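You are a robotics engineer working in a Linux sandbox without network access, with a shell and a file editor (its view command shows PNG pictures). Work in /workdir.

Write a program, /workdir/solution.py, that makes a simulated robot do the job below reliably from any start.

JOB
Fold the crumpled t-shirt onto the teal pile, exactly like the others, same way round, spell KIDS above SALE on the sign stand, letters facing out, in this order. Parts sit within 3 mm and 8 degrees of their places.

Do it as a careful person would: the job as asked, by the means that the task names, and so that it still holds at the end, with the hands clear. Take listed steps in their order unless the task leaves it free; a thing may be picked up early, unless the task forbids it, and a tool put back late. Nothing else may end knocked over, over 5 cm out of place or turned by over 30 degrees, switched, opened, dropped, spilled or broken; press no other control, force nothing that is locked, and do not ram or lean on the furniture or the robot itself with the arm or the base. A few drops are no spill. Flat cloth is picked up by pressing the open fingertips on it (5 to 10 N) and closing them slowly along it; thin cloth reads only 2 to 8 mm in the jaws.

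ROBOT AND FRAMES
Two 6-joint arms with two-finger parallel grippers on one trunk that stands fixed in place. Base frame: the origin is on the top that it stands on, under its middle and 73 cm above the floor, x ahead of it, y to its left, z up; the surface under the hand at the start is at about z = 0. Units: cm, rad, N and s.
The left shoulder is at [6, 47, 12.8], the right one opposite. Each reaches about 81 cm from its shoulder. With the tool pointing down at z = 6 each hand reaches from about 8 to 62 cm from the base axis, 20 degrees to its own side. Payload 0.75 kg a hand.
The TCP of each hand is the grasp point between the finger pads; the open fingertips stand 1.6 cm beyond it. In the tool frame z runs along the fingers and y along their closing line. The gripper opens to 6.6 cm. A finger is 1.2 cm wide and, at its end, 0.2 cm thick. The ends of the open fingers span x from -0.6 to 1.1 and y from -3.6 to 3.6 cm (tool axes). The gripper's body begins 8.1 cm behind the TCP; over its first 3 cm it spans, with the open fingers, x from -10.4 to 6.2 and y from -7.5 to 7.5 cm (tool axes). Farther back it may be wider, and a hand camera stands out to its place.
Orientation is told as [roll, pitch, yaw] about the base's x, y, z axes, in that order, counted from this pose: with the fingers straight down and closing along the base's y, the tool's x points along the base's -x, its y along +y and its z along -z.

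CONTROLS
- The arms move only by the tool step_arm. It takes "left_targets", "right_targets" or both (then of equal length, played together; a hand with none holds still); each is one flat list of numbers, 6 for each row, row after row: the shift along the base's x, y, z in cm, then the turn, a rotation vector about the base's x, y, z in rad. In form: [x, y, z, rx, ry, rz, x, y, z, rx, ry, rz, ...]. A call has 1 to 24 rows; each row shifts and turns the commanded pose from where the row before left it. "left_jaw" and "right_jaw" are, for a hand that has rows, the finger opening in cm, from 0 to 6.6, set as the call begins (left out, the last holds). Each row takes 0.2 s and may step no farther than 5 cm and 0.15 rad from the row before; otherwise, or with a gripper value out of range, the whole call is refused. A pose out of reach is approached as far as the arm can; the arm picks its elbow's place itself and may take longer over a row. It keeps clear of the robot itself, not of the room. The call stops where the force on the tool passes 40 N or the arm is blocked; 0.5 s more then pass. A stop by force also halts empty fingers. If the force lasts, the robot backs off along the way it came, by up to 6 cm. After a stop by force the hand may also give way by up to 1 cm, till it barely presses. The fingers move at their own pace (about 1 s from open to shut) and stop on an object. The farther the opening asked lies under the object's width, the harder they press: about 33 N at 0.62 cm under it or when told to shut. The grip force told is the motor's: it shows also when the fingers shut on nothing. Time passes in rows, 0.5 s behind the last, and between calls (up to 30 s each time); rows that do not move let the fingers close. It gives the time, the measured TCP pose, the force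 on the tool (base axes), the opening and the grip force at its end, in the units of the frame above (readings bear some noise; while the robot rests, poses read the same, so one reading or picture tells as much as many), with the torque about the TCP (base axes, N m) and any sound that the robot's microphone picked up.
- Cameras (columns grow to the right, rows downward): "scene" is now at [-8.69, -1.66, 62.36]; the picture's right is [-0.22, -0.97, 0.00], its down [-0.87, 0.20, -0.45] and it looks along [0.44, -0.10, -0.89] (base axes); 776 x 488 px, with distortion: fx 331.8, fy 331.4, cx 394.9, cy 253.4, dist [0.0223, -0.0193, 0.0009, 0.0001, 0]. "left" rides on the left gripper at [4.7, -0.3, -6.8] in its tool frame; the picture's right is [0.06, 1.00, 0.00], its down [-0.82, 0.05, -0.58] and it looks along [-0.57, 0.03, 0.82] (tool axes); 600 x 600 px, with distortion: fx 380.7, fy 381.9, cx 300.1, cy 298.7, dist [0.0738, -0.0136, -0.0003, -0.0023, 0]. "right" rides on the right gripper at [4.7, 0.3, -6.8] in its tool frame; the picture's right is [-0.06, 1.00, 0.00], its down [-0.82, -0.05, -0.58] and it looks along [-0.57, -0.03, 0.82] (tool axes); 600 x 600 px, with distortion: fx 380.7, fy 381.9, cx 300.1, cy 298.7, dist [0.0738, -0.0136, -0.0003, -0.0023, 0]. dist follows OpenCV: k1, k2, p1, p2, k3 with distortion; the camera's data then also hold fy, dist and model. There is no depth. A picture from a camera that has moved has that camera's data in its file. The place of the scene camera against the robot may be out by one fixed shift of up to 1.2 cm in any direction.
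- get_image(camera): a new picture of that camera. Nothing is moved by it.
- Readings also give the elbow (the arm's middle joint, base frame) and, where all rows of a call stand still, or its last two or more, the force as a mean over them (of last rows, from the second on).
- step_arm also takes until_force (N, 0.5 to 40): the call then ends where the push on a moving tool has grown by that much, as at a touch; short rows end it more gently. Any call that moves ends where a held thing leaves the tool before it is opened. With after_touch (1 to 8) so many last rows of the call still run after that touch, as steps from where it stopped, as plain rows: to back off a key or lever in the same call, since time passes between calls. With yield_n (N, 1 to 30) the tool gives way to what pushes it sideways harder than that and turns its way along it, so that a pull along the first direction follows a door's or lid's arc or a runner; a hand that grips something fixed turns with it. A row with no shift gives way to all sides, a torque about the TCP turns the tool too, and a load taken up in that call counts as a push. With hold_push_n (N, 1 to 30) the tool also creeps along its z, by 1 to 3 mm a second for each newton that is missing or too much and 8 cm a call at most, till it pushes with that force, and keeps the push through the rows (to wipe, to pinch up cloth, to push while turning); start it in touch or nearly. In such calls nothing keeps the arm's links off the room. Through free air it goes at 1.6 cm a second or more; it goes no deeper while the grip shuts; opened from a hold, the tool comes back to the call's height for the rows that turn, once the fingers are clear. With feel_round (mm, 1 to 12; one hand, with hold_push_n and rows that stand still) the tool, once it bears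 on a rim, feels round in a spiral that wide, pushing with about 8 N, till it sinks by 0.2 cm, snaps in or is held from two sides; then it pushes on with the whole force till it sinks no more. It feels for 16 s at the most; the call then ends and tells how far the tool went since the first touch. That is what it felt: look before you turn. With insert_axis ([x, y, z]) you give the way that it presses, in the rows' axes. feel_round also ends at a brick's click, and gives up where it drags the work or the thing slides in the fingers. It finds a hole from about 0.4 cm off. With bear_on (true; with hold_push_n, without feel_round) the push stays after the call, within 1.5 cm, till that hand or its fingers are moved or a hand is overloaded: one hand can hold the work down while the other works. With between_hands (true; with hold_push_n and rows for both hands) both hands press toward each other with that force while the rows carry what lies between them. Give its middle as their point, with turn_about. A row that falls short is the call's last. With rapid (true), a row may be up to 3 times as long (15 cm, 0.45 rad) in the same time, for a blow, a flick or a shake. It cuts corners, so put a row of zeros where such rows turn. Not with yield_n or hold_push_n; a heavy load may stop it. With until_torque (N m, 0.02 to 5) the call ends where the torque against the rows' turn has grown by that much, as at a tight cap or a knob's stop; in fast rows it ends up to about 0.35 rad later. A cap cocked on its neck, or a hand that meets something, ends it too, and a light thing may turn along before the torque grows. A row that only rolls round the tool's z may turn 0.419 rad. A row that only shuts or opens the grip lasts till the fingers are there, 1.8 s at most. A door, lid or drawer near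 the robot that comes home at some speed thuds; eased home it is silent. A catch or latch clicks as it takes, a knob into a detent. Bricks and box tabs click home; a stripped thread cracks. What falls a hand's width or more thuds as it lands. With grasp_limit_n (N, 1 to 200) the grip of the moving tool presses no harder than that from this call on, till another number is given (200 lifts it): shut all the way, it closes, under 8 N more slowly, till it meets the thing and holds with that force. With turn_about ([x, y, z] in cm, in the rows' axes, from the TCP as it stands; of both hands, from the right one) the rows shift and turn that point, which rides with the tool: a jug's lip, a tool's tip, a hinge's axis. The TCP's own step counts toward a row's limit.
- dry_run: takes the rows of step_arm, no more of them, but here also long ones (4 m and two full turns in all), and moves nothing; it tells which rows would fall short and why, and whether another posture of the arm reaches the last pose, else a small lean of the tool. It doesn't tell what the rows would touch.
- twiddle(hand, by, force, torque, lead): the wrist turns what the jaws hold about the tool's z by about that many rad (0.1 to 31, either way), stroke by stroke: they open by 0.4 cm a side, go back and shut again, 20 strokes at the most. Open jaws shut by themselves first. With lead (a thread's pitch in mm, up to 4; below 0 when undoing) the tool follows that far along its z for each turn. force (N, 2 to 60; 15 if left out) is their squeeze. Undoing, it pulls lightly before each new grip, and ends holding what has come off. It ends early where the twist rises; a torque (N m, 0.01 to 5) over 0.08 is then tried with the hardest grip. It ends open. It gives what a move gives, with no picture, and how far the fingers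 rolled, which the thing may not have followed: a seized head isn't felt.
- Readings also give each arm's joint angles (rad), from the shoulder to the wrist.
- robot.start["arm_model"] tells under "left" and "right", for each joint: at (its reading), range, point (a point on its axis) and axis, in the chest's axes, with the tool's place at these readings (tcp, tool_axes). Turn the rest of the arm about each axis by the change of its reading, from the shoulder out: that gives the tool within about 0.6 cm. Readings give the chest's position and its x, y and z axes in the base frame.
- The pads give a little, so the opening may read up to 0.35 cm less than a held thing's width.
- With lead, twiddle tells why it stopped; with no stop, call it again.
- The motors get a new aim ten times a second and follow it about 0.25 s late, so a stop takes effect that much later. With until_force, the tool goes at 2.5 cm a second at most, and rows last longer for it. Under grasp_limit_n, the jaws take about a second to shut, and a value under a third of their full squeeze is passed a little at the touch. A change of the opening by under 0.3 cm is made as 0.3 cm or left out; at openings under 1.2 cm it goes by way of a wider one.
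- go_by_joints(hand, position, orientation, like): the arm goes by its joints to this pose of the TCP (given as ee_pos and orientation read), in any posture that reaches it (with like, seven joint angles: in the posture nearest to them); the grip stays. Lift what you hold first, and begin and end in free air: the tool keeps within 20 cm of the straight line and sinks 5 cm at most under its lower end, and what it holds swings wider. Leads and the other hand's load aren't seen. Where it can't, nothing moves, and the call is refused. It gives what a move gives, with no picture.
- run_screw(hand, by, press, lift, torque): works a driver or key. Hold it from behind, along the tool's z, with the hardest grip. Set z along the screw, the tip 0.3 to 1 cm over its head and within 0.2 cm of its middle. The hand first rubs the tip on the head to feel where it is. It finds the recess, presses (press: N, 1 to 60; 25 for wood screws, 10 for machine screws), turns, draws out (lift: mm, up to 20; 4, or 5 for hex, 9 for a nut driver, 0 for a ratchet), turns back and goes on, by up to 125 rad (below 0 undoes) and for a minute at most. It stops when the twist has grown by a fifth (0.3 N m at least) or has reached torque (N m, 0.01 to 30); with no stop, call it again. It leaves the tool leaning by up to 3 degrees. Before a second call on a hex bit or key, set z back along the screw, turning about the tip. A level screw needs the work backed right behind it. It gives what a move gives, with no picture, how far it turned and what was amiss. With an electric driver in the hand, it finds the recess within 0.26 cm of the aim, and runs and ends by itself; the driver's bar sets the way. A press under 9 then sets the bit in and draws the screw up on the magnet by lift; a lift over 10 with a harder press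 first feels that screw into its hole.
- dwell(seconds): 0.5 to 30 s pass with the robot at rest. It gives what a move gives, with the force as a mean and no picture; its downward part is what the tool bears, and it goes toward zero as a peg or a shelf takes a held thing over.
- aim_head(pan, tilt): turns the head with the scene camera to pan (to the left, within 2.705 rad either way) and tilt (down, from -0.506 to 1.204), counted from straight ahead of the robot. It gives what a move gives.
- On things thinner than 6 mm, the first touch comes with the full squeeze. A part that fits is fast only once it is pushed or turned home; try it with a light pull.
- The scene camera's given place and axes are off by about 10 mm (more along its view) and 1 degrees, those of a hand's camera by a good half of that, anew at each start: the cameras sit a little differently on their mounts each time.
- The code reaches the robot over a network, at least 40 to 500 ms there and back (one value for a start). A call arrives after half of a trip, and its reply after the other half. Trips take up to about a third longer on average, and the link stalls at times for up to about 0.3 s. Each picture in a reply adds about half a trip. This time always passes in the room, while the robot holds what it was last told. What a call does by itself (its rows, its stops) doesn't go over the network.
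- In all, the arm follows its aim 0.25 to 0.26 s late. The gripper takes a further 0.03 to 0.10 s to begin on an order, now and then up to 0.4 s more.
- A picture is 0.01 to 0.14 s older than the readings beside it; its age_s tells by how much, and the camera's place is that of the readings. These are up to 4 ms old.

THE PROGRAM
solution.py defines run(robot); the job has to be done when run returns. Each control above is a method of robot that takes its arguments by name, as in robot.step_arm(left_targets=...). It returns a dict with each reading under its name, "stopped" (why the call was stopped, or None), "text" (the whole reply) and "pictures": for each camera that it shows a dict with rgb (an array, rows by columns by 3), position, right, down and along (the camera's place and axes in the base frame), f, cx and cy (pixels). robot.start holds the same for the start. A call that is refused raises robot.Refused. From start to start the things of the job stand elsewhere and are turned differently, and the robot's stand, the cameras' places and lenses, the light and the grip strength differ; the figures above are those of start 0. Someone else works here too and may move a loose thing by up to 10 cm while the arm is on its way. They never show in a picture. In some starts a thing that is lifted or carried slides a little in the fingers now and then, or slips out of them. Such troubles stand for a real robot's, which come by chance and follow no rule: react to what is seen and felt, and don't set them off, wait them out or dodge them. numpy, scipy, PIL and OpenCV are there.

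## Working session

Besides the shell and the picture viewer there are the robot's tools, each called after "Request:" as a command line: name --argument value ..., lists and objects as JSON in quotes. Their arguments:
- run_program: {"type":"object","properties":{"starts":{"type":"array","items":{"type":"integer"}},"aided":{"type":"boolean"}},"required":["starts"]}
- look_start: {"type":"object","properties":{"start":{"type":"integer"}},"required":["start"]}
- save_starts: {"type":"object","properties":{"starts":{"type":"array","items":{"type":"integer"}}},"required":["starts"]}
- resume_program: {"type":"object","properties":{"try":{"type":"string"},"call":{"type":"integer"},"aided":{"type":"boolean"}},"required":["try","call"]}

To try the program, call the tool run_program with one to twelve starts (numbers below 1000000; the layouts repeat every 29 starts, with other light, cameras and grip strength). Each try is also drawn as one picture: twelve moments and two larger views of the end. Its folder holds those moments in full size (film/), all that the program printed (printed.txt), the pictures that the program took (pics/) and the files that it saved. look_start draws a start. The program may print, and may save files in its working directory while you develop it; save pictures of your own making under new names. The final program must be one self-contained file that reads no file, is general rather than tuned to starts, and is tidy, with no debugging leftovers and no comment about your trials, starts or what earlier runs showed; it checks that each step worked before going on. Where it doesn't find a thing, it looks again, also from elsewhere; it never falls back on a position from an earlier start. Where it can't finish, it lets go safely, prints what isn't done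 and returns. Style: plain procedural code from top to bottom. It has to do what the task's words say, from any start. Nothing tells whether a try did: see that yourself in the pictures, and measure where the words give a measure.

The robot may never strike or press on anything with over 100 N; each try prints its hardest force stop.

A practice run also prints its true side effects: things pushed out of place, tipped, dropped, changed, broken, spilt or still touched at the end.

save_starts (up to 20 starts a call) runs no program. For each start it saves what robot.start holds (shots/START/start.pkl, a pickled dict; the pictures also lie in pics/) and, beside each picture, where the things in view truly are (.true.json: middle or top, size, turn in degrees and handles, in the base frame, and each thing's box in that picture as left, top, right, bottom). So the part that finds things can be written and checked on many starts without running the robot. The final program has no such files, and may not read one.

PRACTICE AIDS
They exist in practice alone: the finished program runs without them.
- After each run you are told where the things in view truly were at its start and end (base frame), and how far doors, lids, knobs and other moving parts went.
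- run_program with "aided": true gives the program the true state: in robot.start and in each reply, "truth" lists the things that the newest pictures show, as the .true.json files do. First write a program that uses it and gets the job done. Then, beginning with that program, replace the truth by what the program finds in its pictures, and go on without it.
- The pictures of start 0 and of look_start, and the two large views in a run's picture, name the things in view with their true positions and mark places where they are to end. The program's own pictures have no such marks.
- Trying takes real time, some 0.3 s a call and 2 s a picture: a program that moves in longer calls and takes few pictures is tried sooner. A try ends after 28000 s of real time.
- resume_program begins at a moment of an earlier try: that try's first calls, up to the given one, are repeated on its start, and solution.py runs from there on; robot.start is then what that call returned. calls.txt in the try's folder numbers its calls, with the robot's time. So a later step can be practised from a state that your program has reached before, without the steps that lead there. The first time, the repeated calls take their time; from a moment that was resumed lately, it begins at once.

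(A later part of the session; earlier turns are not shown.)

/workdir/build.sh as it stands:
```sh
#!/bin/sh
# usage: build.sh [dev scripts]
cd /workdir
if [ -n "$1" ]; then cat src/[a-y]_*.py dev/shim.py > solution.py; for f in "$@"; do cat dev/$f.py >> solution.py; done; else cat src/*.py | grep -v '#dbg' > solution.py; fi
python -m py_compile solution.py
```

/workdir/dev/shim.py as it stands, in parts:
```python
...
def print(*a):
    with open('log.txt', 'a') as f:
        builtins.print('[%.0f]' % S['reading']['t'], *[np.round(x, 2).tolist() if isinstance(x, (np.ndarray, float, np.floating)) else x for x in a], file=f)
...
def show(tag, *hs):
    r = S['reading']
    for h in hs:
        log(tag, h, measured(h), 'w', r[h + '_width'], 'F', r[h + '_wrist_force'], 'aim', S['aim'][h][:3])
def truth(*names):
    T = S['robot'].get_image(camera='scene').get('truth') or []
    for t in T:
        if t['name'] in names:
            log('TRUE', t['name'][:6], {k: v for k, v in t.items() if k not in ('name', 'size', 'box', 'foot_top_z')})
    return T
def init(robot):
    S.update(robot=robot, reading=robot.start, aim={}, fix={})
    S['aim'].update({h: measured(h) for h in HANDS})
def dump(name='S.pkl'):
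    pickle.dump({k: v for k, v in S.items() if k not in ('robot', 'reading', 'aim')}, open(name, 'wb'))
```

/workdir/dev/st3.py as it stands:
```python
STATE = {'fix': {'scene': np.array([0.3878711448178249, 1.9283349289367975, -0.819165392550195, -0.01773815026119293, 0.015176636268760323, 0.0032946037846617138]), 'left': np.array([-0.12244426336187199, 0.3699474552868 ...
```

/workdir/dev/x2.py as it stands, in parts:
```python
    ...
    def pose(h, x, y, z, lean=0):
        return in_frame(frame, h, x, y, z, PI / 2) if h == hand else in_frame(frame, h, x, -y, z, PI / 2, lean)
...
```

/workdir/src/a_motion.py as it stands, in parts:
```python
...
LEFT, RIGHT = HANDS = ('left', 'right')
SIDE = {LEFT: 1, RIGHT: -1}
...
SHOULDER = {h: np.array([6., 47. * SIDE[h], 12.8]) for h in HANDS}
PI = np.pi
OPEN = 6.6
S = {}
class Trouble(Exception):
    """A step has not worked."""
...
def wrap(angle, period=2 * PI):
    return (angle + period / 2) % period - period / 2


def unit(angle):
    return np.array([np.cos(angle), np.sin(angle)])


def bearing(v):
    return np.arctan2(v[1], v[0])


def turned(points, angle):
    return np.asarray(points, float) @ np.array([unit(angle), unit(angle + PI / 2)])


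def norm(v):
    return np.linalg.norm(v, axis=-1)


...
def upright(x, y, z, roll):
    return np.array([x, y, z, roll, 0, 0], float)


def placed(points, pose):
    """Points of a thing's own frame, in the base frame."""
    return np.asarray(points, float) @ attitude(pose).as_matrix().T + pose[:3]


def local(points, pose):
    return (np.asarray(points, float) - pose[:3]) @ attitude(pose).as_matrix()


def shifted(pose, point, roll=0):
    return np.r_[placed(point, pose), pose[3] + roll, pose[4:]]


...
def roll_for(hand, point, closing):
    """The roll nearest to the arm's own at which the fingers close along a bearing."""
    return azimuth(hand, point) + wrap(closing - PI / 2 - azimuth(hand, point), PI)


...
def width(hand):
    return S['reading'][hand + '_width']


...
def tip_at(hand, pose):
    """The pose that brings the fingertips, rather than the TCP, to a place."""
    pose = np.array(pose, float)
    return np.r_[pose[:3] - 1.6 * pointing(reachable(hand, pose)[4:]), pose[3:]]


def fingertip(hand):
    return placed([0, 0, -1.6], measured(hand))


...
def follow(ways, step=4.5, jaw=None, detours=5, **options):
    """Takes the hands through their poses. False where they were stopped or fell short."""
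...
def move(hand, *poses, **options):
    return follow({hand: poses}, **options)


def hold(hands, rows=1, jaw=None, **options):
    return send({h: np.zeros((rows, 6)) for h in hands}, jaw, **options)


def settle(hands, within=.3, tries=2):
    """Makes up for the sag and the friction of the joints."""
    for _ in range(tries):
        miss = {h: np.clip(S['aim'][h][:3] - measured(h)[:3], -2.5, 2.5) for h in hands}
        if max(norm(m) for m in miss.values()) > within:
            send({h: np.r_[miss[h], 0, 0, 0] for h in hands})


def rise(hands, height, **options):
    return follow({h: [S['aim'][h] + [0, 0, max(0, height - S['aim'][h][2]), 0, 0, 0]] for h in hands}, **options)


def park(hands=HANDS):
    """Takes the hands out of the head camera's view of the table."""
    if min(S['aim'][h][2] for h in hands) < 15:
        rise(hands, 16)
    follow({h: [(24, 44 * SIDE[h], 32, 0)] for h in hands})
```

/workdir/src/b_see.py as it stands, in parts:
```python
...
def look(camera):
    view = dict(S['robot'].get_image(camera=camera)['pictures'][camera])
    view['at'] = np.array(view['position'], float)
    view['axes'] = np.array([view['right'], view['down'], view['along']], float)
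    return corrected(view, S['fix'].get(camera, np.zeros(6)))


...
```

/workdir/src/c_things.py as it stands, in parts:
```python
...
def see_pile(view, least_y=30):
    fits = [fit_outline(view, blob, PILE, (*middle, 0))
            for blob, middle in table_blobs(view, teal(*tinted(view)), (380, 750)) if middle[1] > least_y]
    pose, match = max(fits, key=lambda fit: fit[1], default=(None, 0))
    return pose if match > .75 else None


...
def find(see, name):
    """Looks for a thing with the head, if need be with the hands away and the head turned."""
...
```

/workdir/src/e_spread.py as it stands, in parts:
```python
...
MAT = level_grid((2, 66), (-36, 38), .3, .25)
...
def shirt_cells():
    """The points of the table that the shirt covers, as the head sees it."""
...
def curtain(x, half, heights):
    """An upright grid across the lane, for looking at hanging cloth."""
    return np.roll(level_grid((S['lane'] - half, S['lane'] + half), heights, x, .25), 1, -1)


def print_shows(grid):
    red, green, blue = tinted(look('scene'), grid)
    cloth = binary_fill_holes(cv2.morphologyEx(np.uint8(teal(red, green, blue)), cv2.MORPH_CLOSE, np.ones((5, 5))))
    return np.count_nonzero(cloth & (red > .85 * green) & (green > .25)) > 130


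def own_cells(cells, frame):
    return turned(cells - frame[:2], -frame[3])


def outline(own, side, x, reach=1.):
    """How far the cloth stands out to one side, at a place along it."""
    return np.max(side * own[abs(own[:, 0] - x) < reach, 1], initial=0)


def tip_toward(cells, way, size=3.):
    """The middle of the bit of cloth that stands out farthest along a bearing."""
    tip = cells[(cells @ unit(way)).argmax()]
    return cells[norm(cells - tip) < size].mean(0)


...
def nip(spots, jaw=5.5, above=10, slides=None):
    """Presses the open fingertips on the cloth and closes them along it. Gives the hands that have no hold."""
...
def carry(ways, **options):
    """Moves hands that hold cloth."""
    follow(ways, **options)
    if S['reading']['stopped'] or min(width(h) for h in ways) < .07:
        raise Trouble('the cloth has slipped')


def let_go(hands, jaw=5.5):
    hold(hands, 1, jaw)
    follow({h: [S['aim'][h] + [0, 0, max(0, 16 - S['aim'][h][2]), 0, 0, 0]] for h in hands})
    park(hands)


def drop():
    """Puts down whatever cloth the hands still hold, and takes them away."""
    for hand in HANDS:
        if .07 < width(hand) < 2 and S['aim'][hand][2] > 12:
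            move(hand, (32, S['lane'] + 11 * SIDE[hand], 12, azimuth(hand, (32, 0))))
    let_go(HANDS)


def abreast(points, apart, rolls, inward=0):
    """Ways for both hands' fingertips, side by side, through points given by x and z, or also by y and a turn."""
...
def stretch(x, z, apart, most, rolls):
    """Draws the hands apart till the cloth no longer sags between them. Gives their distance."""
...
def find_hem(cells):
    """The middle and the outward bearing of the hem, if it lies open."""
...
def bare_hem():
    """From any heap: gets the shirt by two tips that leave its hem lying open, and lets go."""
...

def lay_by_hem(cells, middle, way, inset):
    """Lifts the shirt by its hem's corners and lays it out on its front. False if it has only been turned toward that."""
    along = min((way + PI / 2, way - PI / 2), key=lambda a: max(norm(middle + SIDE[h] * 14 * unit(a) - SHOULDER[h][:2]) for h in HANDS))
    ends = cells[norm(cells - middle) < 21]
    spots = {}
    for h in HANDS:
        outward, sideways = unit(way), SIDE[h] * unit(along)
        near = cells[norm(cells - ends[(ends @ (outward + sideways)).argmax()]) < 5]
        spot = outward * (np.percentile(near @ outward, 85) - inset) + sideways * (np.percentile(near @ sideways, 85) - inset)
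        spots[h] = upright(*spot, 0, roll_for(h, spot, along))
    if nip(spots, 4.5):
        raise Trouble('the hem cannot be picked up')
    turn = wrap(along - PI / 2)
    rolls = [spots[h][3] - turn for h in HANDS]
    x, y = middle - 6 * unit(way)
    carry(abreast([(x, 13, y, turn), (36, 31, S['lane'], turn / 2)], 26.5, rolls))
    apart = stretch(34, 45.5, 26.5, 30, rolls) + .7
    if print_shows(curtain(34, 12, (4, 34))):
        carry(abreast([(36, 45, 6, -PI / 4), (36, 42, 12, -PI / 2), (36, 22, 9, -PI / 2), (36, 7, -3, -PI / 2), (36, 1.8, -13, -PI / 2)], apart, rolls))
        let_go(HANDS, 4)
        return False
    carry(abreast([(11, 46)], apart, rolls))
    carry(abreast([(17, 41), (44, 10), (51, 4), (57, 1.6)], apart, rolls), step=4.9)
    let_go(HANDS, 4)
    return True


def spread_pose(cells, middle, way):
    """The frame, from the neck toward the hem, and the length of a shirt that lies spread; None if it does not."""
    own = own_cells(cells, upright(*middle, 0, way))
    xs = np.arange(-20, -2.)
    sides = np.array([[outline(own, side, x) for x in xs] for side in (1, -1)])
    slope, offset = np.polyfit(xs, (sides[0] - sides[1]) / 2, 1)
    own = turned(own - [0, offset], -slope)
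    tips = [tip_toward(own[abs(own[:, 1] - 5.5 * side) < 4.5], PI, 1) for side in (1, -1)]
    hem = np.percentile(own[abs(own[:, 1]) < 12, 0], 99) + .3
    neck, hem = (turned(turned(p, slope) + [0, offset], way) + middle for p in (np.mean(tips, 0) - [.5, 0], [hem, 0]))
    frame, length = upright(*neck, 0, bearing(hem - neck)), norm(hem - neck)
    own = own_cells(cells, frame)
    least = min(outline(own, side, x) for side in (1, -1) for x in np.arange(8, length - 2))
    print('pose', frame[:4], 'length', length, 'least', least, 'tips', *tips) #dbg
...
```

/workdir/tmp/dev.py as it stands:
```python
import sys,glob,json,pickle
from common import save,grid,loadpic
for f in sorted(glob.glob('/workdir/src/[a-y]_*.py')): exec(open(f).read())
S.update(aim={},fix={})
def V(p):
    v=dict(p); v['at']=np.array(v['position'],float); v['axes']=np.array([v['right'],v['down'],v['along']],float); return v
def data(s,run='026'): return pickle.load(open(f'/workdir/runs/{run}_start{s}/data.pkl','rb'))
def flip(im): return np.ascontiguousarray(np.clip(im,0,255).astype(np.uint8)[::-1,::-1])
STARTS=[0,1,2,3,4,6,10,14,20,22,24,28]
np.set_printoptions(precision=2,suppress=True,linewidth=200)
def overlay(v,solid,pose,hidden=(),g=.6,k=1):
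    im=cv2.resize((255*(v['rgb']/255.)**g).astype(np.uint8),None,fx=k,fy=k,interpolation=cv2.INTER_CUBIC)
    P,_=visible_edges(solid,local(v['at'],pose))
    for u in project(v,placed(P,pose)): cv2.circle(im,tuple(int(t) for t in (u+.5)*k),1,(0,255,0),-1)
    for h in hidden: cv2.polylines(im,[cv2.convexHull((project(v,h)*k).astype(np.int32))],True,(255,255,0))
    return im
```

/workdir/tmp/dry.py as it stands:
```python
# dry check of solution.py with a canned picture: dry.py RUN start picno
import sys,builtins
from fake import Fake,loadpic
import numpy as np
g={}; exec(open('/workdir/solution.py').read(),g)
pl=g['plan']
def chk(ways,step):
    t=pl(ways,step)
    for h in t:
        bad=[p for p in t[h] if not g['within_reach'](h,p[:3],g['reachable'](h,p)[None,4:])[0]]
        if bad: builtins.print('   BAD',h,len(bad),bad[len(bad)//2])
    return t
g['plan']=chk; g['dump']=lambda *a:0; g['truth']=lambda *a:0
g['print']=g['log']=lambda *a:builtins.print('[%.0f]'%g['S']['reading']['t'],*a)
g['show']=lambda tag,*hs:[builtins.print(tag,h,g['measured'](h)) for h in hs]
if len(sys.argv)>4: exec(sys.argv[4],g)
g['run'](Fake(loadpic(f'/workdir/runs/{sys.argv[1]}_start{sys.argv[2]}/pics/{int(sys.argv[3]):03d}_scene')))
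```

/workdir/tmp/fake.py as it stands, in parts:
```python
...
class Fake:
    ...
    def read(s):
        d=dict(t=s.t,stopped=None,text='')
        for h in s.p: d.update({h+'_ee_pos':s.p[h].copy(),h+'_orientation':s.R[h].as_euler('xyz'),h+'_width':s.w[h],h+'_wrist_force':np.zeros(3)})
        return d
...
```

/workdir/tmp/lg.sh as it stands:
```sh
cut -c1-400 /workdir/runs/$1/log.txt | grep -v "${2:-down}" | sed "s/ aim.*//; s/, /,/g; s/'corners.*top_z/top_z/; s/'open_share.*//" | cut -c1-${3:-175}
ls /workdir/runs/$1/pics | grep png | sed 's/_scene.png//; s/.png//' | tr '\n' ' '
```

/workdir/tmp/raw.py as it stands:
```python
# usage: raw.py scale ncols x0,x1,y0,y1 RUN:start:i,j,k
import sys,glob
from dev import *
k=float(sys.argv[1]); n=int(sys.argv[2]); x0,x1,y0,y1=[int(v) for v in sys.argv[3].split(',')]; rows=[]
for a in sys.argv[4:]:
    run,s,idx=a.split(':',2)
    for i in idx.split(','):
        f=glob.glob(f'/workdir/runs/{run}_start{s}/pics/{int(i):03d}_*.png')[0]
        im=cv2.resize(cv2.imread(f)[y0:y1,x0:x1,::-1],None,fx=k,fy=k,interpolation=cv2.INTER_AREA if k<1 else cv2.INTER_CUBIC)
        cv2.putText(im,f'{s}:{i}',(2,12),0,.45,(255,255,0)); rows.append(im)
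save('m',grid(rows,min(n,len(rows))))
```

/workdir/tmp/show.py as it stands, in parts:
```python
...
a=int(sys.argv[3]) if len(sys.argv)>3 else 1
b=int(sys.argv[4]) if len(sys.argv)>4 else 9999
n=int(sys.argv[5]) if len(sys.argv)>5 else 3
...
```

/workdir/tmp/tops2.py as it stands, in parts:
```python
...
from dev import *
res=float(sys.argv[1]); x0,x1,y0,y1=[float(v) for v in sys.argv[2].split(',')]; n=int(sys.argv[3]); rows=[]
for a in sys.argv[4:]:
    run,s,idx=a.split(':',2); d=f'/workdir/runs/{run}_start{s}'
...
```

```bash
cd /workdir
python - <<'E'
import re
s=open('src/e_spread.py').read()
a=s.index('def lay_by_hem'); 
s=s[:a]+'''def lay_by_hem(cells, middle, way, inset):
    """Lifts the shirt by its hem's corners and lays it on its front, still held. False if it has only been turned toward that."""
    along = min((way + PI / 2, way - PI / 2), key=lambda a: max(norm(middle + SIDE[h] * 14 * unit(a) - SHOULDER[h][:2]) for h in HANDS))
    ends = cells[norm(cells - middle) < 21]
    spots = {}
    for h in HANDS:
        outward, sideways = unit(way), SIDE[h] * unit(along)
        near = cells[norm(cells - ends[(ends @ (outward + sideways)).argmax()]) < 5]
        spot = outward * (np.percentile(near @ outward, 85) - inset) + sideways * (np.percentile(near @ sideways, 85) - inset)
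        spots[h] = upright(*spot, 0, roll_for(h, spot, along))
    if nip(spots, 4.5):
        raise Trouble('the hem cannot be picked up')
    turn = wrap(along - PI / 2)
    rolls = [spots[h][3] - turn for h in HANDS]
    x, y = middle - 6 * unit(way)
    carry(abreast([(x, 13, y, turn), (36, 31, S['lane'], turn / 2)], 26.5, rolls))
    apart = stretch(34, 45.5, 26.5, 30, rolls) + .7
    if print_shows(curtain(34, 12, (4, 34))):
        carry(abreast([(35, 45, 6, -PI / 4)] + [(34, z, y, -PI / 2) for z, y in ((41, 13), (15, 15), (7, 4), (2, -14))], apart, rolls))
        return False
    carry(abreast([(11, 46)], apart, rolls))
    carry(abreast([(17, 41), (44, 10), (51, 4), (56.5, 1.6)], apart, rolls), step=4.9)
    return True


def neck_of(own):
    """The two points of the neck, on cloth that lies along its frame's x."""
    return np.array([tip_toward(own[abs(own[:, 1] - 5.5 * side) < 4], PI, 1) - [.5, 0] for side in (1, -1)])


def spread_pose():
    """The frame, from the neck toward the hem, and the length of a shirt that lies spread with its hem held; None if it does not."""
    cells = shirt_cells()
    frame = upright(*(fingertip(LEFT) + fingertip(RIGHT))[:2] / 2 + [1.2, 0], 0, 0)
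    own, xs = own_cells(cells, frame), np.arange(-22, -4.)
    slope, offset = np.polyfit(xs, [(outline(own, 1, x) - outline(own, -1, x)) / 2 for x in xs], 1)
    hem = shifted(frame, [0, offset, 0], slope)
    tips = neck_of(own_cells(cells, hem))
    neck = placed([*tips.mean(0), 0], hem)
    frame, length = upright(*neck, bearing(hem[:3] - neck)), norm(hem[:3] - neck)
    own = own_cells(cells, frame)
    body = min(outline(own, side, x) for side in (1, -1) for x in np.arange(8, length - 5))
    sleeves = [outline(own, side, 12) for side in (1, -1)]
    print('pose', frame[:4], 'length', length, 'body', body, 'sleeves', *sleeves, 'tips', *tips) #dbg
    if abs(frame[3]) < .2 and 41.3 < length < 46 and body > 13.5 and min(sleeves) > 17.3 and np.ptp(tips[:, 0]) < 2.5 and not print_shows(MAT):
        return frame, length


def spread_shirt():
    """Gets the shirt lying flat on its front, with its hem away from the robot and in both hands."""
    tries = 0
    for _ in range(20):
        cells = shirt_cells()
        hem = find_hem(cells)
        try:
            if not hem or tries > 4:
                tries = 0
                bare_hem()
                continue
            tries += 1
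            if lay_by_hem(cells, *hem, 1 + .15 * tries):
                tries += 1
                found = spread_pose()
                if found:
                    return found
            let_go(HANDS, 4)
        except Trouble as trouble:
            print(trouble)
            drop()
    raise Trouble('the shirt cannot be spread')
'''
open('src/e_spread.py','w').write(s)
E
cat > src/f_fold.py <<'E'


# ---------------------------------------------------------------- folding the shirt

HALF = 8.5
SHOULDERS = 5.6


def in_frame(frame, hand, x, y, z, roll=0, lean=0):
    """A hand's pose on its own side of a frame's x axis, rolled and leaning toward that axis."""
    side = SIDE[hand]
    return np.r_[placed([x, side * y, z], frame), frame[3] - side * roll, turned([0, -side * lean], frame[3])]


def mirrored(frame, points):
    return {h: [tip_at(h, in_frame(frame, h, *point)) for point in points] for h in HANDS}


def fold_hem_corners(frame):
    """Brings the held corners of the hem in toward the middle, and lets go."""
    ways = {}
    for h in HANDS:
        x, y, _ = abs(local(fingertip(h), frame))
        radius, roll = y - HALF, -SIDE[h] * (S['aim'][h][3] - frame[3])
        ways[h] = [tip_at(h, in_frame(frame, h, x - t / 6, HALF + radius * np.cos(t), 1.6 + .9 * radius * np.sin(t), roll, min(.65, t / 3)))
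                   for t in np.arange(1, 7) * PI / 6]
    carry(ways, step=2.5)
    settle(HANDS, tries=1)
    show('over', *HANDS) #dbg
    hold(HANDS, 1, 1.8)
    rise(HANDS, 8, step=2)
    let_go(HANDS, 3)


def fold_sleeve(hand, frame):
    """Takes a sleeve by its outer edge and lays it across the back."""
    side = SIDE[hand]
    inward = turned([0, -side], frame[3])
    for attempt in range(4):
        start = outline(own_cells(shirt_cells(), frame), side, 12) - 2.4 - .2 * attempt
        if not nip({hand: in_frame(frame, hand, 12, start + 2, 0, 0, .05 + .04 * attempt)}, 4, 8, {hand: 2 * inward}):
            break
        let_go([hand])
    else:
        raise Trouble('the sleeve cannot be picked up')
    radius = start - HALF - .35
    arc = [in_frame(frame, hand, 12, start - radius * (1 - np.cos(t)), .4 + t / 4 + radius * np.sin(t)) - [0, 0, 0, 0, t / 6.5, 0]
           for t in np.arange(1, 9) * PI / 8]
    carry({hand: [tip_at(hand, pose) for pose in arc]}, step=3)
    settle([hand], .4, 1)
    for _ in range(2):
        own = own_cells(shirt_cells(), frame)
        excess = np.mean([outline(own, side, x) for x in range(8, 15)]) - HALF - .2
        print('excess', hand, excess) #dbg
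        if excess < .3:
            break
        carry({hand: [S['aim'][hand] + np.r_[min(1.7 * excess, 4) * inward, 0, 0, 0, 0]]}, step=1.5)
    show('over', hand) #dbg
    hold([hand], 1, 1.6)
    move(hand, S['aim'][hand] + np.r_[1.5 * inward, 4, 0, 0, 0], step=1.5)
    let_go([hand], 3)


def side_edges(frame, x):
    own = own_cells(shirt_cells(), frame)
    print('outline', np.round([[outline(own, s, x) for x in range(2, 48, 4)] for s in (1, -1)], 1), np.percentile(own[abs(own[:, 1]) < 8, 0], [.5, 99.5])) #dbg
    return np.array([outline(own, side, x, 1.5) for side in (1, -1)])


def nip_sides(frame, x, roll, least, under=(99, 99)):
    """Takes both side edges with all that lies under them. Gives the frame between the hands and half their distance."""
    edges = side_edges(frame, x)
    inner = np.minimum(edges, under) - 2.7
    jaw = np.clip(max(edges - inner) + 2, 5, OPEN)
    follow(mirrored(frame, [(x + 4 * np.sign(roll), 14, 13, roll, .3)]))
    hands = HANDS
    for attempt in range(3):
        middles = dict(zip(HANDS, edges + 1 - jaw / 2))
        slides = {h: turned([0, SIDE[h] * np.clip(y - .4 * attempt - middles[h], -jaw / 2, 0)], frame[3]) for h, y in zip(HANDS, inner)}
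        nip({h: in_frame(frame, h, x, middles[h], 0, roll, .2) for h in hands}, jaw, 8, slides)
        hands = [h for h in hands if width(h) < least]
        if not hands:
            ys = [local(fingertip(h), frame)[1] for h in HANDS]
            return shifted(frame, [0, np.mean(ys), 0]), (ys[0] - ys[1]) / 2 + .5
        hold(hands, 1, 3)
        follow({h: [in_frame(frame, h, x, middles[h] + 1, 8, roll, .2)] for h in hands}, step=2)
    raise Trouble('the folded edges cannot be picked up')


def release_sides(frame, x, half, z):
    hold(HANDS, 1, 2)
    follow(mirrored(frame, [(x, half + 3, z + 2.5, 0, .7), (x - 2, 14, 14, 0, .6)]), step=2)
    park()


def fold_across(frame, length):
    """Turns the collar's half over onto the hem's half, like a page."""
    middle, half = nip_sides(frame, SHOULDERS, PI, .2)
    radius = (length + 1 - 2 * SHOULDERS) / 2
    page = [(SHOULDERS + radius * along, half, up * radius + .6 + .8 * along, roll, lean)
            for along, up, roll, lean in ((.08, .2, PI - .3, .5), (.3, .5, PI - .9, .75), (.62, .8, PI - 1.3, .75), (1, .98, PI / 2, .75),
                                          (1.4, .74, 1.2, .75), (1.76, .38, .6, .75), (2, 0, 0, .75))]
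    carry(mirrored(middle, page), step=2.5)
    show('over', *HANDS) #dbg
    release_sides(middle, page[-1][0], half, 2.2)


def push_pile(side, goal):
    """Slides the pile to a goal, from its left or its right, by its lowest edge."""
    pile = S['pile']
    run = norm((goal - pile)[:2]) / 3
    a, d = pile[:2], goal[:2]
    b, c = a - side * run * unit(pile[3] + PI / 2), d + side * run * unit(goal[3] + PI / 2)
    way = [upright(*((1 - t) ** 3 * a + 3 * t * (1 - t) * ((1 - t) * b + t * c) + t ** 3 * d), 0,
                   bearing(side * ((1 - t) ** 2 * (b - a) + 2 * t * (1 - t) * (c - b) + t * t * (d - c))) + PI / 2) for t in np.linspace(0, 1, 9)]
    poses = [np.r_[placed([0, side * y, z], p), p[3] + side * PI / 2, turned([0, -side * .45], p[3])]
             for p, y, z in [(pile, 13, 14), (pile, 13, 2.6)] + [(p, 10.2, 2.6) for p in way] + [(goal, 13, 3), (goal, 14, 14)]]
    rise([LEFT], 16)
    move(LEFT, poses[0], jaw=OPEN)
    move(LEFT, poses[1], step=2.5)
    settle([LEFT], tries=1)
    for _ in range(5):
        ahead = [pose for pose in poses[2:-2] if side * (S['aim'][LEFT][1] - pose[1]) > .5]
        if not ahead or move(LEFT, *ahead, step=1.8):
            break
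        move(LEFT, S['aim'][LEFT] + [0, side, .3, 0, 0, 0])
    else:
        raise Trouble('the pile does not slide')
    show('pushed', LEFT) #dbg
    move(LEFT, *poses[-2:], step=2.5)
    park([LEFT])
    S['pile'] = goal


def lay_on_pile(frame, length, under):
    """Hangs the folded shirt by its open end and lays it on the pile, beginning with the fold."""
    own = own_cells(shirt_cells(), frame)
    fold = np.percentile(own[abs(own[:, 1]) < 8, 0], .5) - .7
    x = length - 4.2
    middle, half = nip_sides(frame, x, 0, .45, under)
    radius, start = x - fold, (fold - length - 1) / 2
    lift = [(fold + radius * np.cos(t), half, .6 + radius * np.sin(t), t, min(.8, .1 + t)) for t in np.arange(1, 5) * PI / 8]
    carry(mirrored(middle, lift + [(fold, half, radius + 7.5, PI / 2, 1)]), step=2.5)
    carry(mirrored(S['pile'], [(start + .5, half, radius + 7.5, PI / 2, 1)]), step=2.5)
    settle(HANDS, tries=1)
    show('hang', *HANDS); look('scene'); truth('teal t-shirt') #dbg
    lay = [(start + radius * along, half, 6.2 + (radius - 2.5) * up, roll, lean)
           for along, up, roll, lean in ((.03, 1.02, PI / 2, 1), (.36, .86, 1.2, .9), (.64, .64, .8, .9), (.86, .36, .4, .9), (1, 0, 0, .7))]
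    carry(mirrored(S['pile'], lay), step=2)
    settle(HANDS, tries=1)
    show('laid', *HANDS); look('scene') #dbg
    release_sides(S['pile'], start + radius, half, 6.2)


def fold_shirt(frame, length):
    fold_hem_corners(frame)
    for hand in HANDS:
        fold_sleeve(hand, frame)
    own = own_cells(shirt_cells(), frame)
    hem = placed([length, (outline(own, 1, length - 4) - outline(own, -1, length - 4)) / 2, 0], frame)
    neck = placed([*neck_of(own).mean(0), 0], frame)
    frame, length = upright(*neck, bearing(hem - neck)), norm(hem - neck) - .5
    print('frame', frame[:4], length); truth('teal t-shirt') #dbg
    under = side_edges(frame, length - 4.2)
    fold_across(frame, length)
    truth('teal t-shirt') #dbg
    push_pile(1, upright(min(S['pile'][0], 32), placed([length - 10, 0, 0], frame)[1] + 24, 0, 0))
    S['pile'] = find(lambda view: see_pile(view, 10), 'the pile')
    print('pile', S['pile']); truth('folded teal t-shirt') #dbg
    lay_on_pile(frame, length, under)
    truth('teal t-shirt', 'folded teal t-shirt') #dbg
E
cat > dev/x7.py <<'E'

def run(robot):
    init(robot); S.update(STATE); dump()
    try:
        S['until'] = 420
        found = spread_shirt()
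        S['until'] = 1e9
        fold_shirt(*found)
        pile = S['pile']
        move(LEFT, (pile[0] + 3, pile[1], 26, 0)); look(LEFT)
        park()
    except (Trouble, Late) as t:
        print('TROUBLE', repr(t))
E
./build.sh st3 x7; cd tmp; python dry.py 033 3 230 "see_pile=lambda *a: upright(32,20,0,0)
print_shows=lambda g:False
_o=outline
def outline(own,side,x,reach=1.):
    return _o(own,side,x,reach) if S['reading']['t']<50 else 9.
_s=shirt_cells
def shirt_cells():
    c=_s()
    return c if S['reading']['t']<90 else c[c[:,0]>37]" 2>&1 | cut -c1-150 | grep -v "^ \[\|outline\|excess"
```

```text
[0] hem [57.8  -2.94] 0.03490658503988659 1.0079167449727495
down left [55.08 10.28  3.4   0.03  0.35  0.01]
down right [ 56.   -16.59   3.4    0.03   0.1    0.  ]
nip left [55.08 10.28  3.4   0.03  0.35  0.01]
nip right [ 56.   -16.59   3.4    0.03   0.1    0.  ]
[12] sag 26.5 26.47431227342808 46.015079796421254 3.5
[13] sag 30.0 29.973654510039513 46.01994336459653 0.0
[20] pose [14.16 -6.16  0.    0.07] length 43.65792921390112 body 15.385904003415277 sleeves 20.30030198049395 17.53165242202151 tips [-43.36   4.22] 
over left [56.56  0.59  2.76 -0.    0.15 -0.71]
over right [54.91 -4.96  2.87 -0.   -0.05  0.65]
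down left [24.68 14.73  3.4   0.07  0.   -0.05]
nip left [24.82 12.73  3.4   0.07  0.   -0.05]
over left [ 27.39 -13.32   2.63   0.07  -0.26  -0.45]
down right [ 26.76 -14.04   3.4    0.07  -0.     0.05]
nip right [ 26.62 -12.04   3.4    0.07  -0.     0.05]
over right [ 27.6  -15.34   2.6    0.07  -0.48   0.  ]
[72] frame [14.19 -6.17  0.    0.07] 43.13090729816311
down left [19.18  2.41  3.4  -3.07  0.01 -0.2 ]
down right [ 20.37 -13.93   3.4    3.21  -0.01   0.2 ]
nip left [19.26  1.21  3.4  -3.07  0.01 -0.2 ]
nip right [ 20.28 -12.73   3.4    3.21  -0.01   0.2 ]
over left [52.02  4.87  3.87  0.07  0.05 -0.75]
over right [ 53.22 -11.61   3.87   0.07  -0.05   0.75]
pushed left [32.   30.44  2.6   1.57  0.   -0.45]
[115] pile [32. 20.  0.  0.  0.  0.]
down left [51.72  4.78  3.4   0.07  0.21 -0.18]
down right [ 53.44 -11.52   3.4    0.07   0.04   0.2 ]
nip left [51.81  3.59  3.4   0.07  0.21 -0.18]
nip right [ 53.35 -10.33   3.4    0.07   0.04   0.2 ]
hang left [21.54 28.52 25.08 -1.57 -0.   -1.  ]
hang right [21.54 11.48 25.08  1.57  0.    1.  ]
laid left [37.76 28.21  7.42  0.    0.   -0.7 ]
laid right [37.76 11.79  7.42 -0.   -0.    0.7 ]
```

```bash
cd /workdir; python - <<'E'
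s=open('src/f_fold.py').read()
s=s.replace('''    inner = np.minimum(edges, under) - 2.7
    jaw = np.clip(max(edges - inner) + 2, 5, OPEN)''','''    inner = np.minimum(edges - 3.3, np.subtract(under, 2.5))
    jaw = np.clip(max(edges - inner) + 1.7, 5, OPEN)''')
open('src/f_fold.py','w').write(s)
s=open('src/e_spread.py').read()
s=s.replace('min(sleeves) > 17.3','min(sleeves) > 16.8')
open('src/e_spread.py','w').write(s)
E
./build.sh st3 x7
```

```text
(no output)
```

Request:
resume_program --try "029_start3" --call 194 --aided true

```text
start 3: the program ran to its end; ended at 459 s after 100 calls; force stops 1, the hardest at 40 N; side effects: sale tee pile was pushed out of place; picture: runs/037_start3/film.png
truly, at the start (base frame, cm): teal t-shirt middle [32.8, -4.9, 3.0], its own corners (two of the hem, then the upper outer ends) [[32.0, 2.2, 0.2], [32.6, -3.3, 0.1], [22.6, -8.5, 0.1], [40.3, 1.1, 0.1]], the middle of its top edge [30.1, -13.6, 0.4], 20% lying open; sign stand middle [36.2, 25.8, 2.7], turned -87.0 degrees; letter block middle [39.9, -35.4, 2.0], turned -87.0 degrees; letter block middle [33.1, -40.6, 2.0], turned -87.0 degrees; letter block middle [39.9, -45.8, 2.0], turned -99.0 degrees; letter block middle [33.1, -30.2, 2.0], turned -83.0 degrees; letter block middle [27.8, -43.1, 1.5], turned -61.0 degrees; letter block middle [39.9, -40.6, 2.0], turned -83.0 degrees; letter block middle [33.1, -35.4, 2.0], turned -99.0 degrees; letter block middle [39.9, -30.2, 2.0], turned -99.0 degrees; folded teal t-shirt middle [31.9, 46.6, 3.1], turned -88.0 degrees; folded teal t-shirt middle [32.3, 46.3, 1.0], turned -89.0 degrees; letter tray middle [36.5, -38.0, 0.6], turned -90.0 degrees; sorting tub middle [56.5, 42.0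, 3.0], turned -90.0 degrees; orange shorts middle [56.7, -42.9, 3.6], its own corners (two of the hem, then the upper outer ends) [[61.5, -46.9, 0.5], [59.5, -35.9, 0.5], [61.8, -34.2, 3.0], [65.8, -47.2, 0.9]], the middle of its top edge [57.5, -34.4, 4.9], 19% lying open; sorting tub middle [56.5, -42.0, 3.0], turned -90.0 degrees
truly, at the end (base frame, cm): teal t-shirt middle [29.8, 18.5, 5.9], its own corners (two of the hem, then the upper outer ends) [[37.5, 21.2, 4.8], [36.4, 18.1, 6.3], [28.9, 15.8, 4.7], [26.4, 23.5, 4.6]], the middle of its top edge [39.5, 18.9, 4.5], 26% lying open; sign stand middle [10.8, 27.9, 2.7], turned -90.0 degrees; letter block middle [39.9, -35.4, 2.0], turned -87.0 degrees; letter block middle [33.1, -40.6, 2.0], turned -87.0 degrees; letter block middle [39.9, -45.8, 2.0], turned -99.0 degrees; letter block middle [33.1, -30.2, 2.0], turned -83.0 degrees; letter block middle [27.8, -43.1, 1.5], turned -61.0 degrees; letter block middle [39.9, -40.6, 2.0], turned -83.0 degrees; letter block middle [33.1, -35.4, 2.0], turned -99.0 degrees; letter block middle [39.9, -30.2, 2.0], turned -99.0 degrees; letter tray middle [36.5, -38.0, 0.6], turned -90.0 degrees; folded teal t-shirt middle [30.8, 19.7, 3.1], turned -94.0 degrees; folded teal t-shirt middle [30.9, 18.8, 1.0], turned -95.0 degrees; orange shorts middle [56.7, -42.9, 3.6], its own corners (two of the hem, then the upper outer ends) [[61.5, -46.9, 0.5], [59.5, -35.9, 0.5], [61.8, -34.2, 3.0], [65.8, -47.2, 0.9]], the middle of its top edge [57.5, -34.4, 4.9], 19% lying open; sorting tub middle [56.5, 42.0, 3.0], turned -90.0 degrees; sorting tub middle [56.5, -42.0, 3.0], turned -90.0 degrees
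```

```bash
cd /workdir/tmp; sh lg.sh 037_start3 'down\|^$' 200
```

```text
[302] hem [57.79,-2.95] 0.03 1.01
[316] nip left [55.39,9.83,2.15,0.03,0.36,0.02] w 0.28 F [-5.0,4.1,4.8]
[316] nip right [55.84,-15.99,1.87,0.04,0.1,0.0] w 0.53 F [-7.4,-4.0,5.1]
[321] sag 26.5 26.14 1.0 0.08
[327] pose [14.7,-8.29,0.0,0.1] length 43.07 body 15.61 sleeves 20.37 17.94 tips [-42.84,4.54] [-43.3,-5.18]
[331] over left [57.46,1.25,3.63,0.03,0.19,-0.72] w 0.25 F [3.7,0.1,13.3]
[331] over right [54.88,-9.12,2.49,-0.01,-0.08,0.63] w 0.28 F [-7.5,-3.6,-0.1]
[347] nip left [24.87,10.89,2.29,0.1,0.0,-0.05] w 0.36 F [-1.6,4.7,5.7]
[352] excess left -0.37
[352] over left [27.12,-7.3,3.14,0.1,-0.39,-0.2] w 0.34 F [3.5,-4.9,14.0]
[368] nip right [28.13,-22.71,1.99,0.09,-0.01,0.04] w 0.31 F [-2.2,-3.6,7.2]
[370] excess right 0.05
[370] over right [27.25,-9.38,2.67,0.1,-0.48,-0.01] w 0.31 F [-4.4,-5.4,0.4]
[378] frame [15.45,-7.69,0.0,0.1] 41.76
[378] TRUE teal t {'centre': [35.3,-5.9,0.8],top_z': 3.7,'own_corners': [[55.7,-1.5,1.5],[52.7,-5.7,1.8],[22.4,-12.9,1.3],[27.6,-5.0,1.9]],'lies_open': 0.51,'neck': [16.0,-7.2,0.2]}
[378] outline [[7.2,7.6,8.2,8.4,8.7,9.3,9.6,9.7,10.0,9.4,8.1,0.0],[8.9,9.3,9.3,9.2,9.3,9.5,9.5,9.3,9.7,9.4,8.5,0.0]] [0.84,43.3]
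[378] outline [[7.2,7.6,8.2,8.4,8.7,9.3,9.6,9.7,10.0,9.4,8.1,0.0],[8.9,9.3,9.3,9.2,9.3,9.5,9.5,9.5,9.7,9.4,8.5,0.0]] [0.84,43.29]
[392] nip left [20.73,-2.08,2.55,-3.04,0.01,-0.18] w 0.48 F [-1.2,5.2,4.3]
[392] nip right [21.56,-14.0,2.02,3.24,-0.03,0.18] w 0.28 F [-1.4,-4.7,6.1]
[399] over left [51.13,1.54,3.86,0.08,0.06,-0.74] w 0.45 F [-6.9,3.9,5.7]
[399] over right [53.03,-11.82,3.04,0.1,-0.1,0.72] w 0.25 F [-6.6,-2.9,0.8]
[406] TRUE teal t {'centre': [46.6,-2.5,1.5],top_z': 4.3,'own_corners': [[56.4,1.5,0.8],[53.8,-3.1,0.8],[47.1,-6.4,1.1],[43.7,1.7,0.5]],'lies_open': 0.28,'neck': [56.3,-1.6,0.8]}
[417] STOP stopped in row 18 (left hand): F at 40 N  [] [32.29,31.76,2.54,1.61,-0.01,-0.44]
[419] pushed left [31.75,29.73,2.54,1.57,-0.0,-0.45] w 6.58 F [-2.1,1.1,1.0]
[425] pile [31.61,18.96,0.0,-0.05,0.0,0.0]
[425] TRUE folded {'centre': [30.8,19.7,3.1],'yaw': -94.0,'tilt': 0}
[425] TRUE folded {'centre': [30.9,18.8,1.0],'yaw': -95.0,'tilt': 0}
[425] outline [[0.0,0.0,0.0,0.0,0.0,0.0,11.8,12.3,12.6,12.0,11.1,9.4],[0.0,0.0,0.0,0.0,0.0,0.0,8.7,8.5,8.3,7.6,6.6,4.6]] [23.51,44.79]
[435] nip left [52.04,3.69,3.16,0.1,0.11,-0.21] w 0.81 F [-2.8,2.0,8.4]
[435] nip right [53.1,-9.27,2.37,0.1,0.01,0.19] w 0.59 F [-7.2,-4.7,6.6]
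[443] hang left [22.39,27.58,23.08,-1.62,-0.06,-1.0] w 0.64 F [2.4,-3.1,1.3]
[443] hang right [21.71,11.62,22.8,1.52,0.03,0.99] w 0.53 F [-2.0,-2.7,-3.3]
[443] TRUE teal t {'centre': [22.0,19.2,15.3],top_z': 27.3,'own_corners': [[24.2,22.7,19.8],[21.7,19.4,20.3],[23.6,16.1,15.3],[23.8,24.0,12.6]],'lies_open': 0.12,'neck': [22.1,20.7,24.8]}
[448] laid left [36.72,26.48,7.23,-0.05,-0.05,-0.7] w 0.62 F [-5.1,1.7,2.4]
[448] laid right [35.99,10.89,7.41,-0.04,0.03,0.68] w 0.5 F [-4.7,-5.5,1.1]
[454] TRUE teal t {'centre': [29.8,18.5,5.9],top_z': 9.0,'own_corners': [[37.5,21.2,4.8],[36.4,18.1,6.3],[28.9,15.8,4.7],[26.4,23.5,4.6]],'lies_open': 0.26,'neck': [39.5,18.9,4.5]}
[454] TRUE folded {'centre': [30.8,19.7,3.1],'yaw': -94.0,'tilt': 0}
[454] TRUE folded {'centre': [30.9,18.8,1.0],'yaw': -95.0,'tilt': 0}
230 231 240 241 244 245 253 261 267 274 280 281 282 283 297 308 309 310 311 321 322 325 329 331_left 
```

```bash
cd /workdir/tmp; python tops2.py .17 10,64,-28,34 4 037:3:253,267,283,311; cp m.png m0.png; python raw.py 1.5 4 140,400,100,330 037:3:322,325,329; cp m.png m1.png; python raw.py .66 1 0,600,0,600 037:3:331; cp m.png m2.png; python - <<'E'
import cv2,numpy as np
a,b,c=[cv2.imread(f'm{i}.png') for i in range(3)]
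h=max(b.shape[0],c.shape[0]); pad=lambda i,h,w:np.pad(i,((0,h-i.shape[0]),(0,w-i.shape[1]),(0,0)))
r=np.hstack([pad(b,h,b.shape[1]),pad(c,h,c.shape[1])]); w=max(a.shape[1],r.shape[1])
cv2.imwrite('m.png',np.vstack([pad(a,a.shape[0],w),pad(r,h,w)]))
E
```

```text
(no output)
```

View /workdir/tmp/m.png

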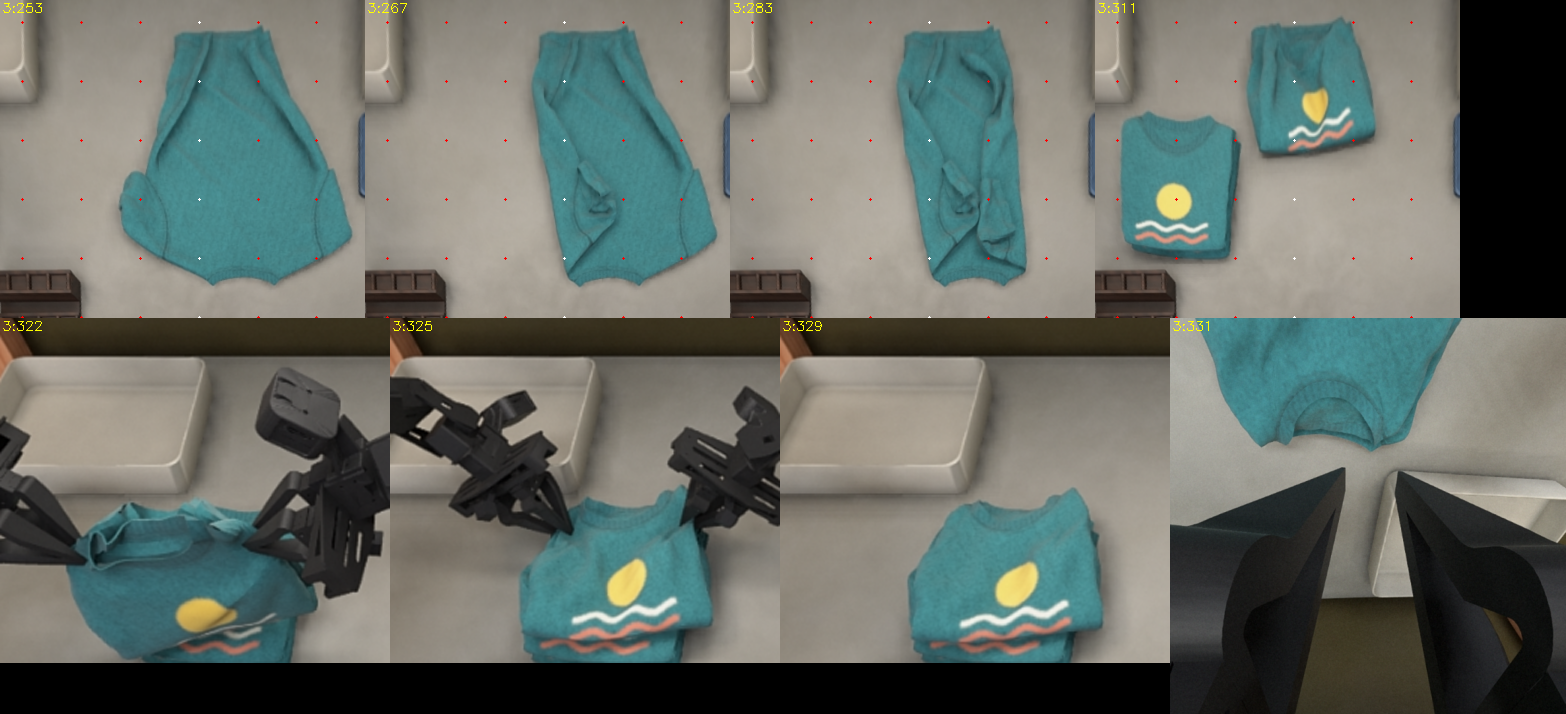

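```bash
cd /workdir/tmp; cat > topz.py <<'E'
# usage: topz.py z res x0,x1,y0,y1 ncols RUN:start:i,j
import sys
src=open('tops2.py').read().replace('sys.argv[1]','sys.argv[2]').replace("sys.argv[2].split","sys.argv[3].split").replace('int(sys.argv[3])','int(sys.argv[4])').replace('sys.argv[4:]','sys.argv[5:]').replace(',.4,res',',float(sys.argv[1]),res')
exec(src)
E
python topz.py 6 .08 14,46,3,35 3 037:3:325,329; cp m.png m0.png; python topz.py 4.2 .08 14,46,3,35 3 037:3:311; cp m.png m1.png; python - <<'E'
import cv2,numpy as np
cv2.imwrite('m.png',np.hstack([cv2.imread(f'm{i}.png') for i in range(2)]))
E
```

```text
(no output)
```

View /workdir/tmp/m.png

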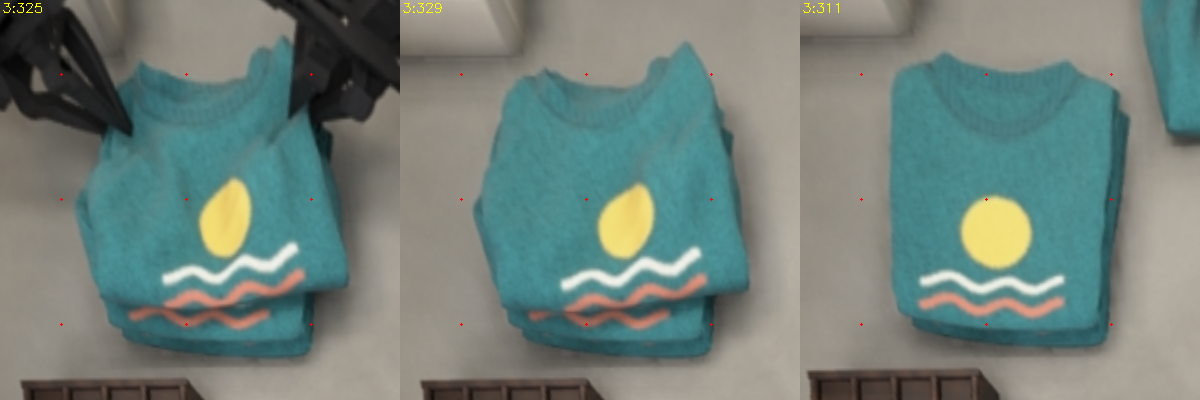

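View /workdir/runs/037_start3/film/11_458s.png

```text
The path /workdir/runs/037_start3/film/11_458s.png does not exist. Please provide a valid path.
```

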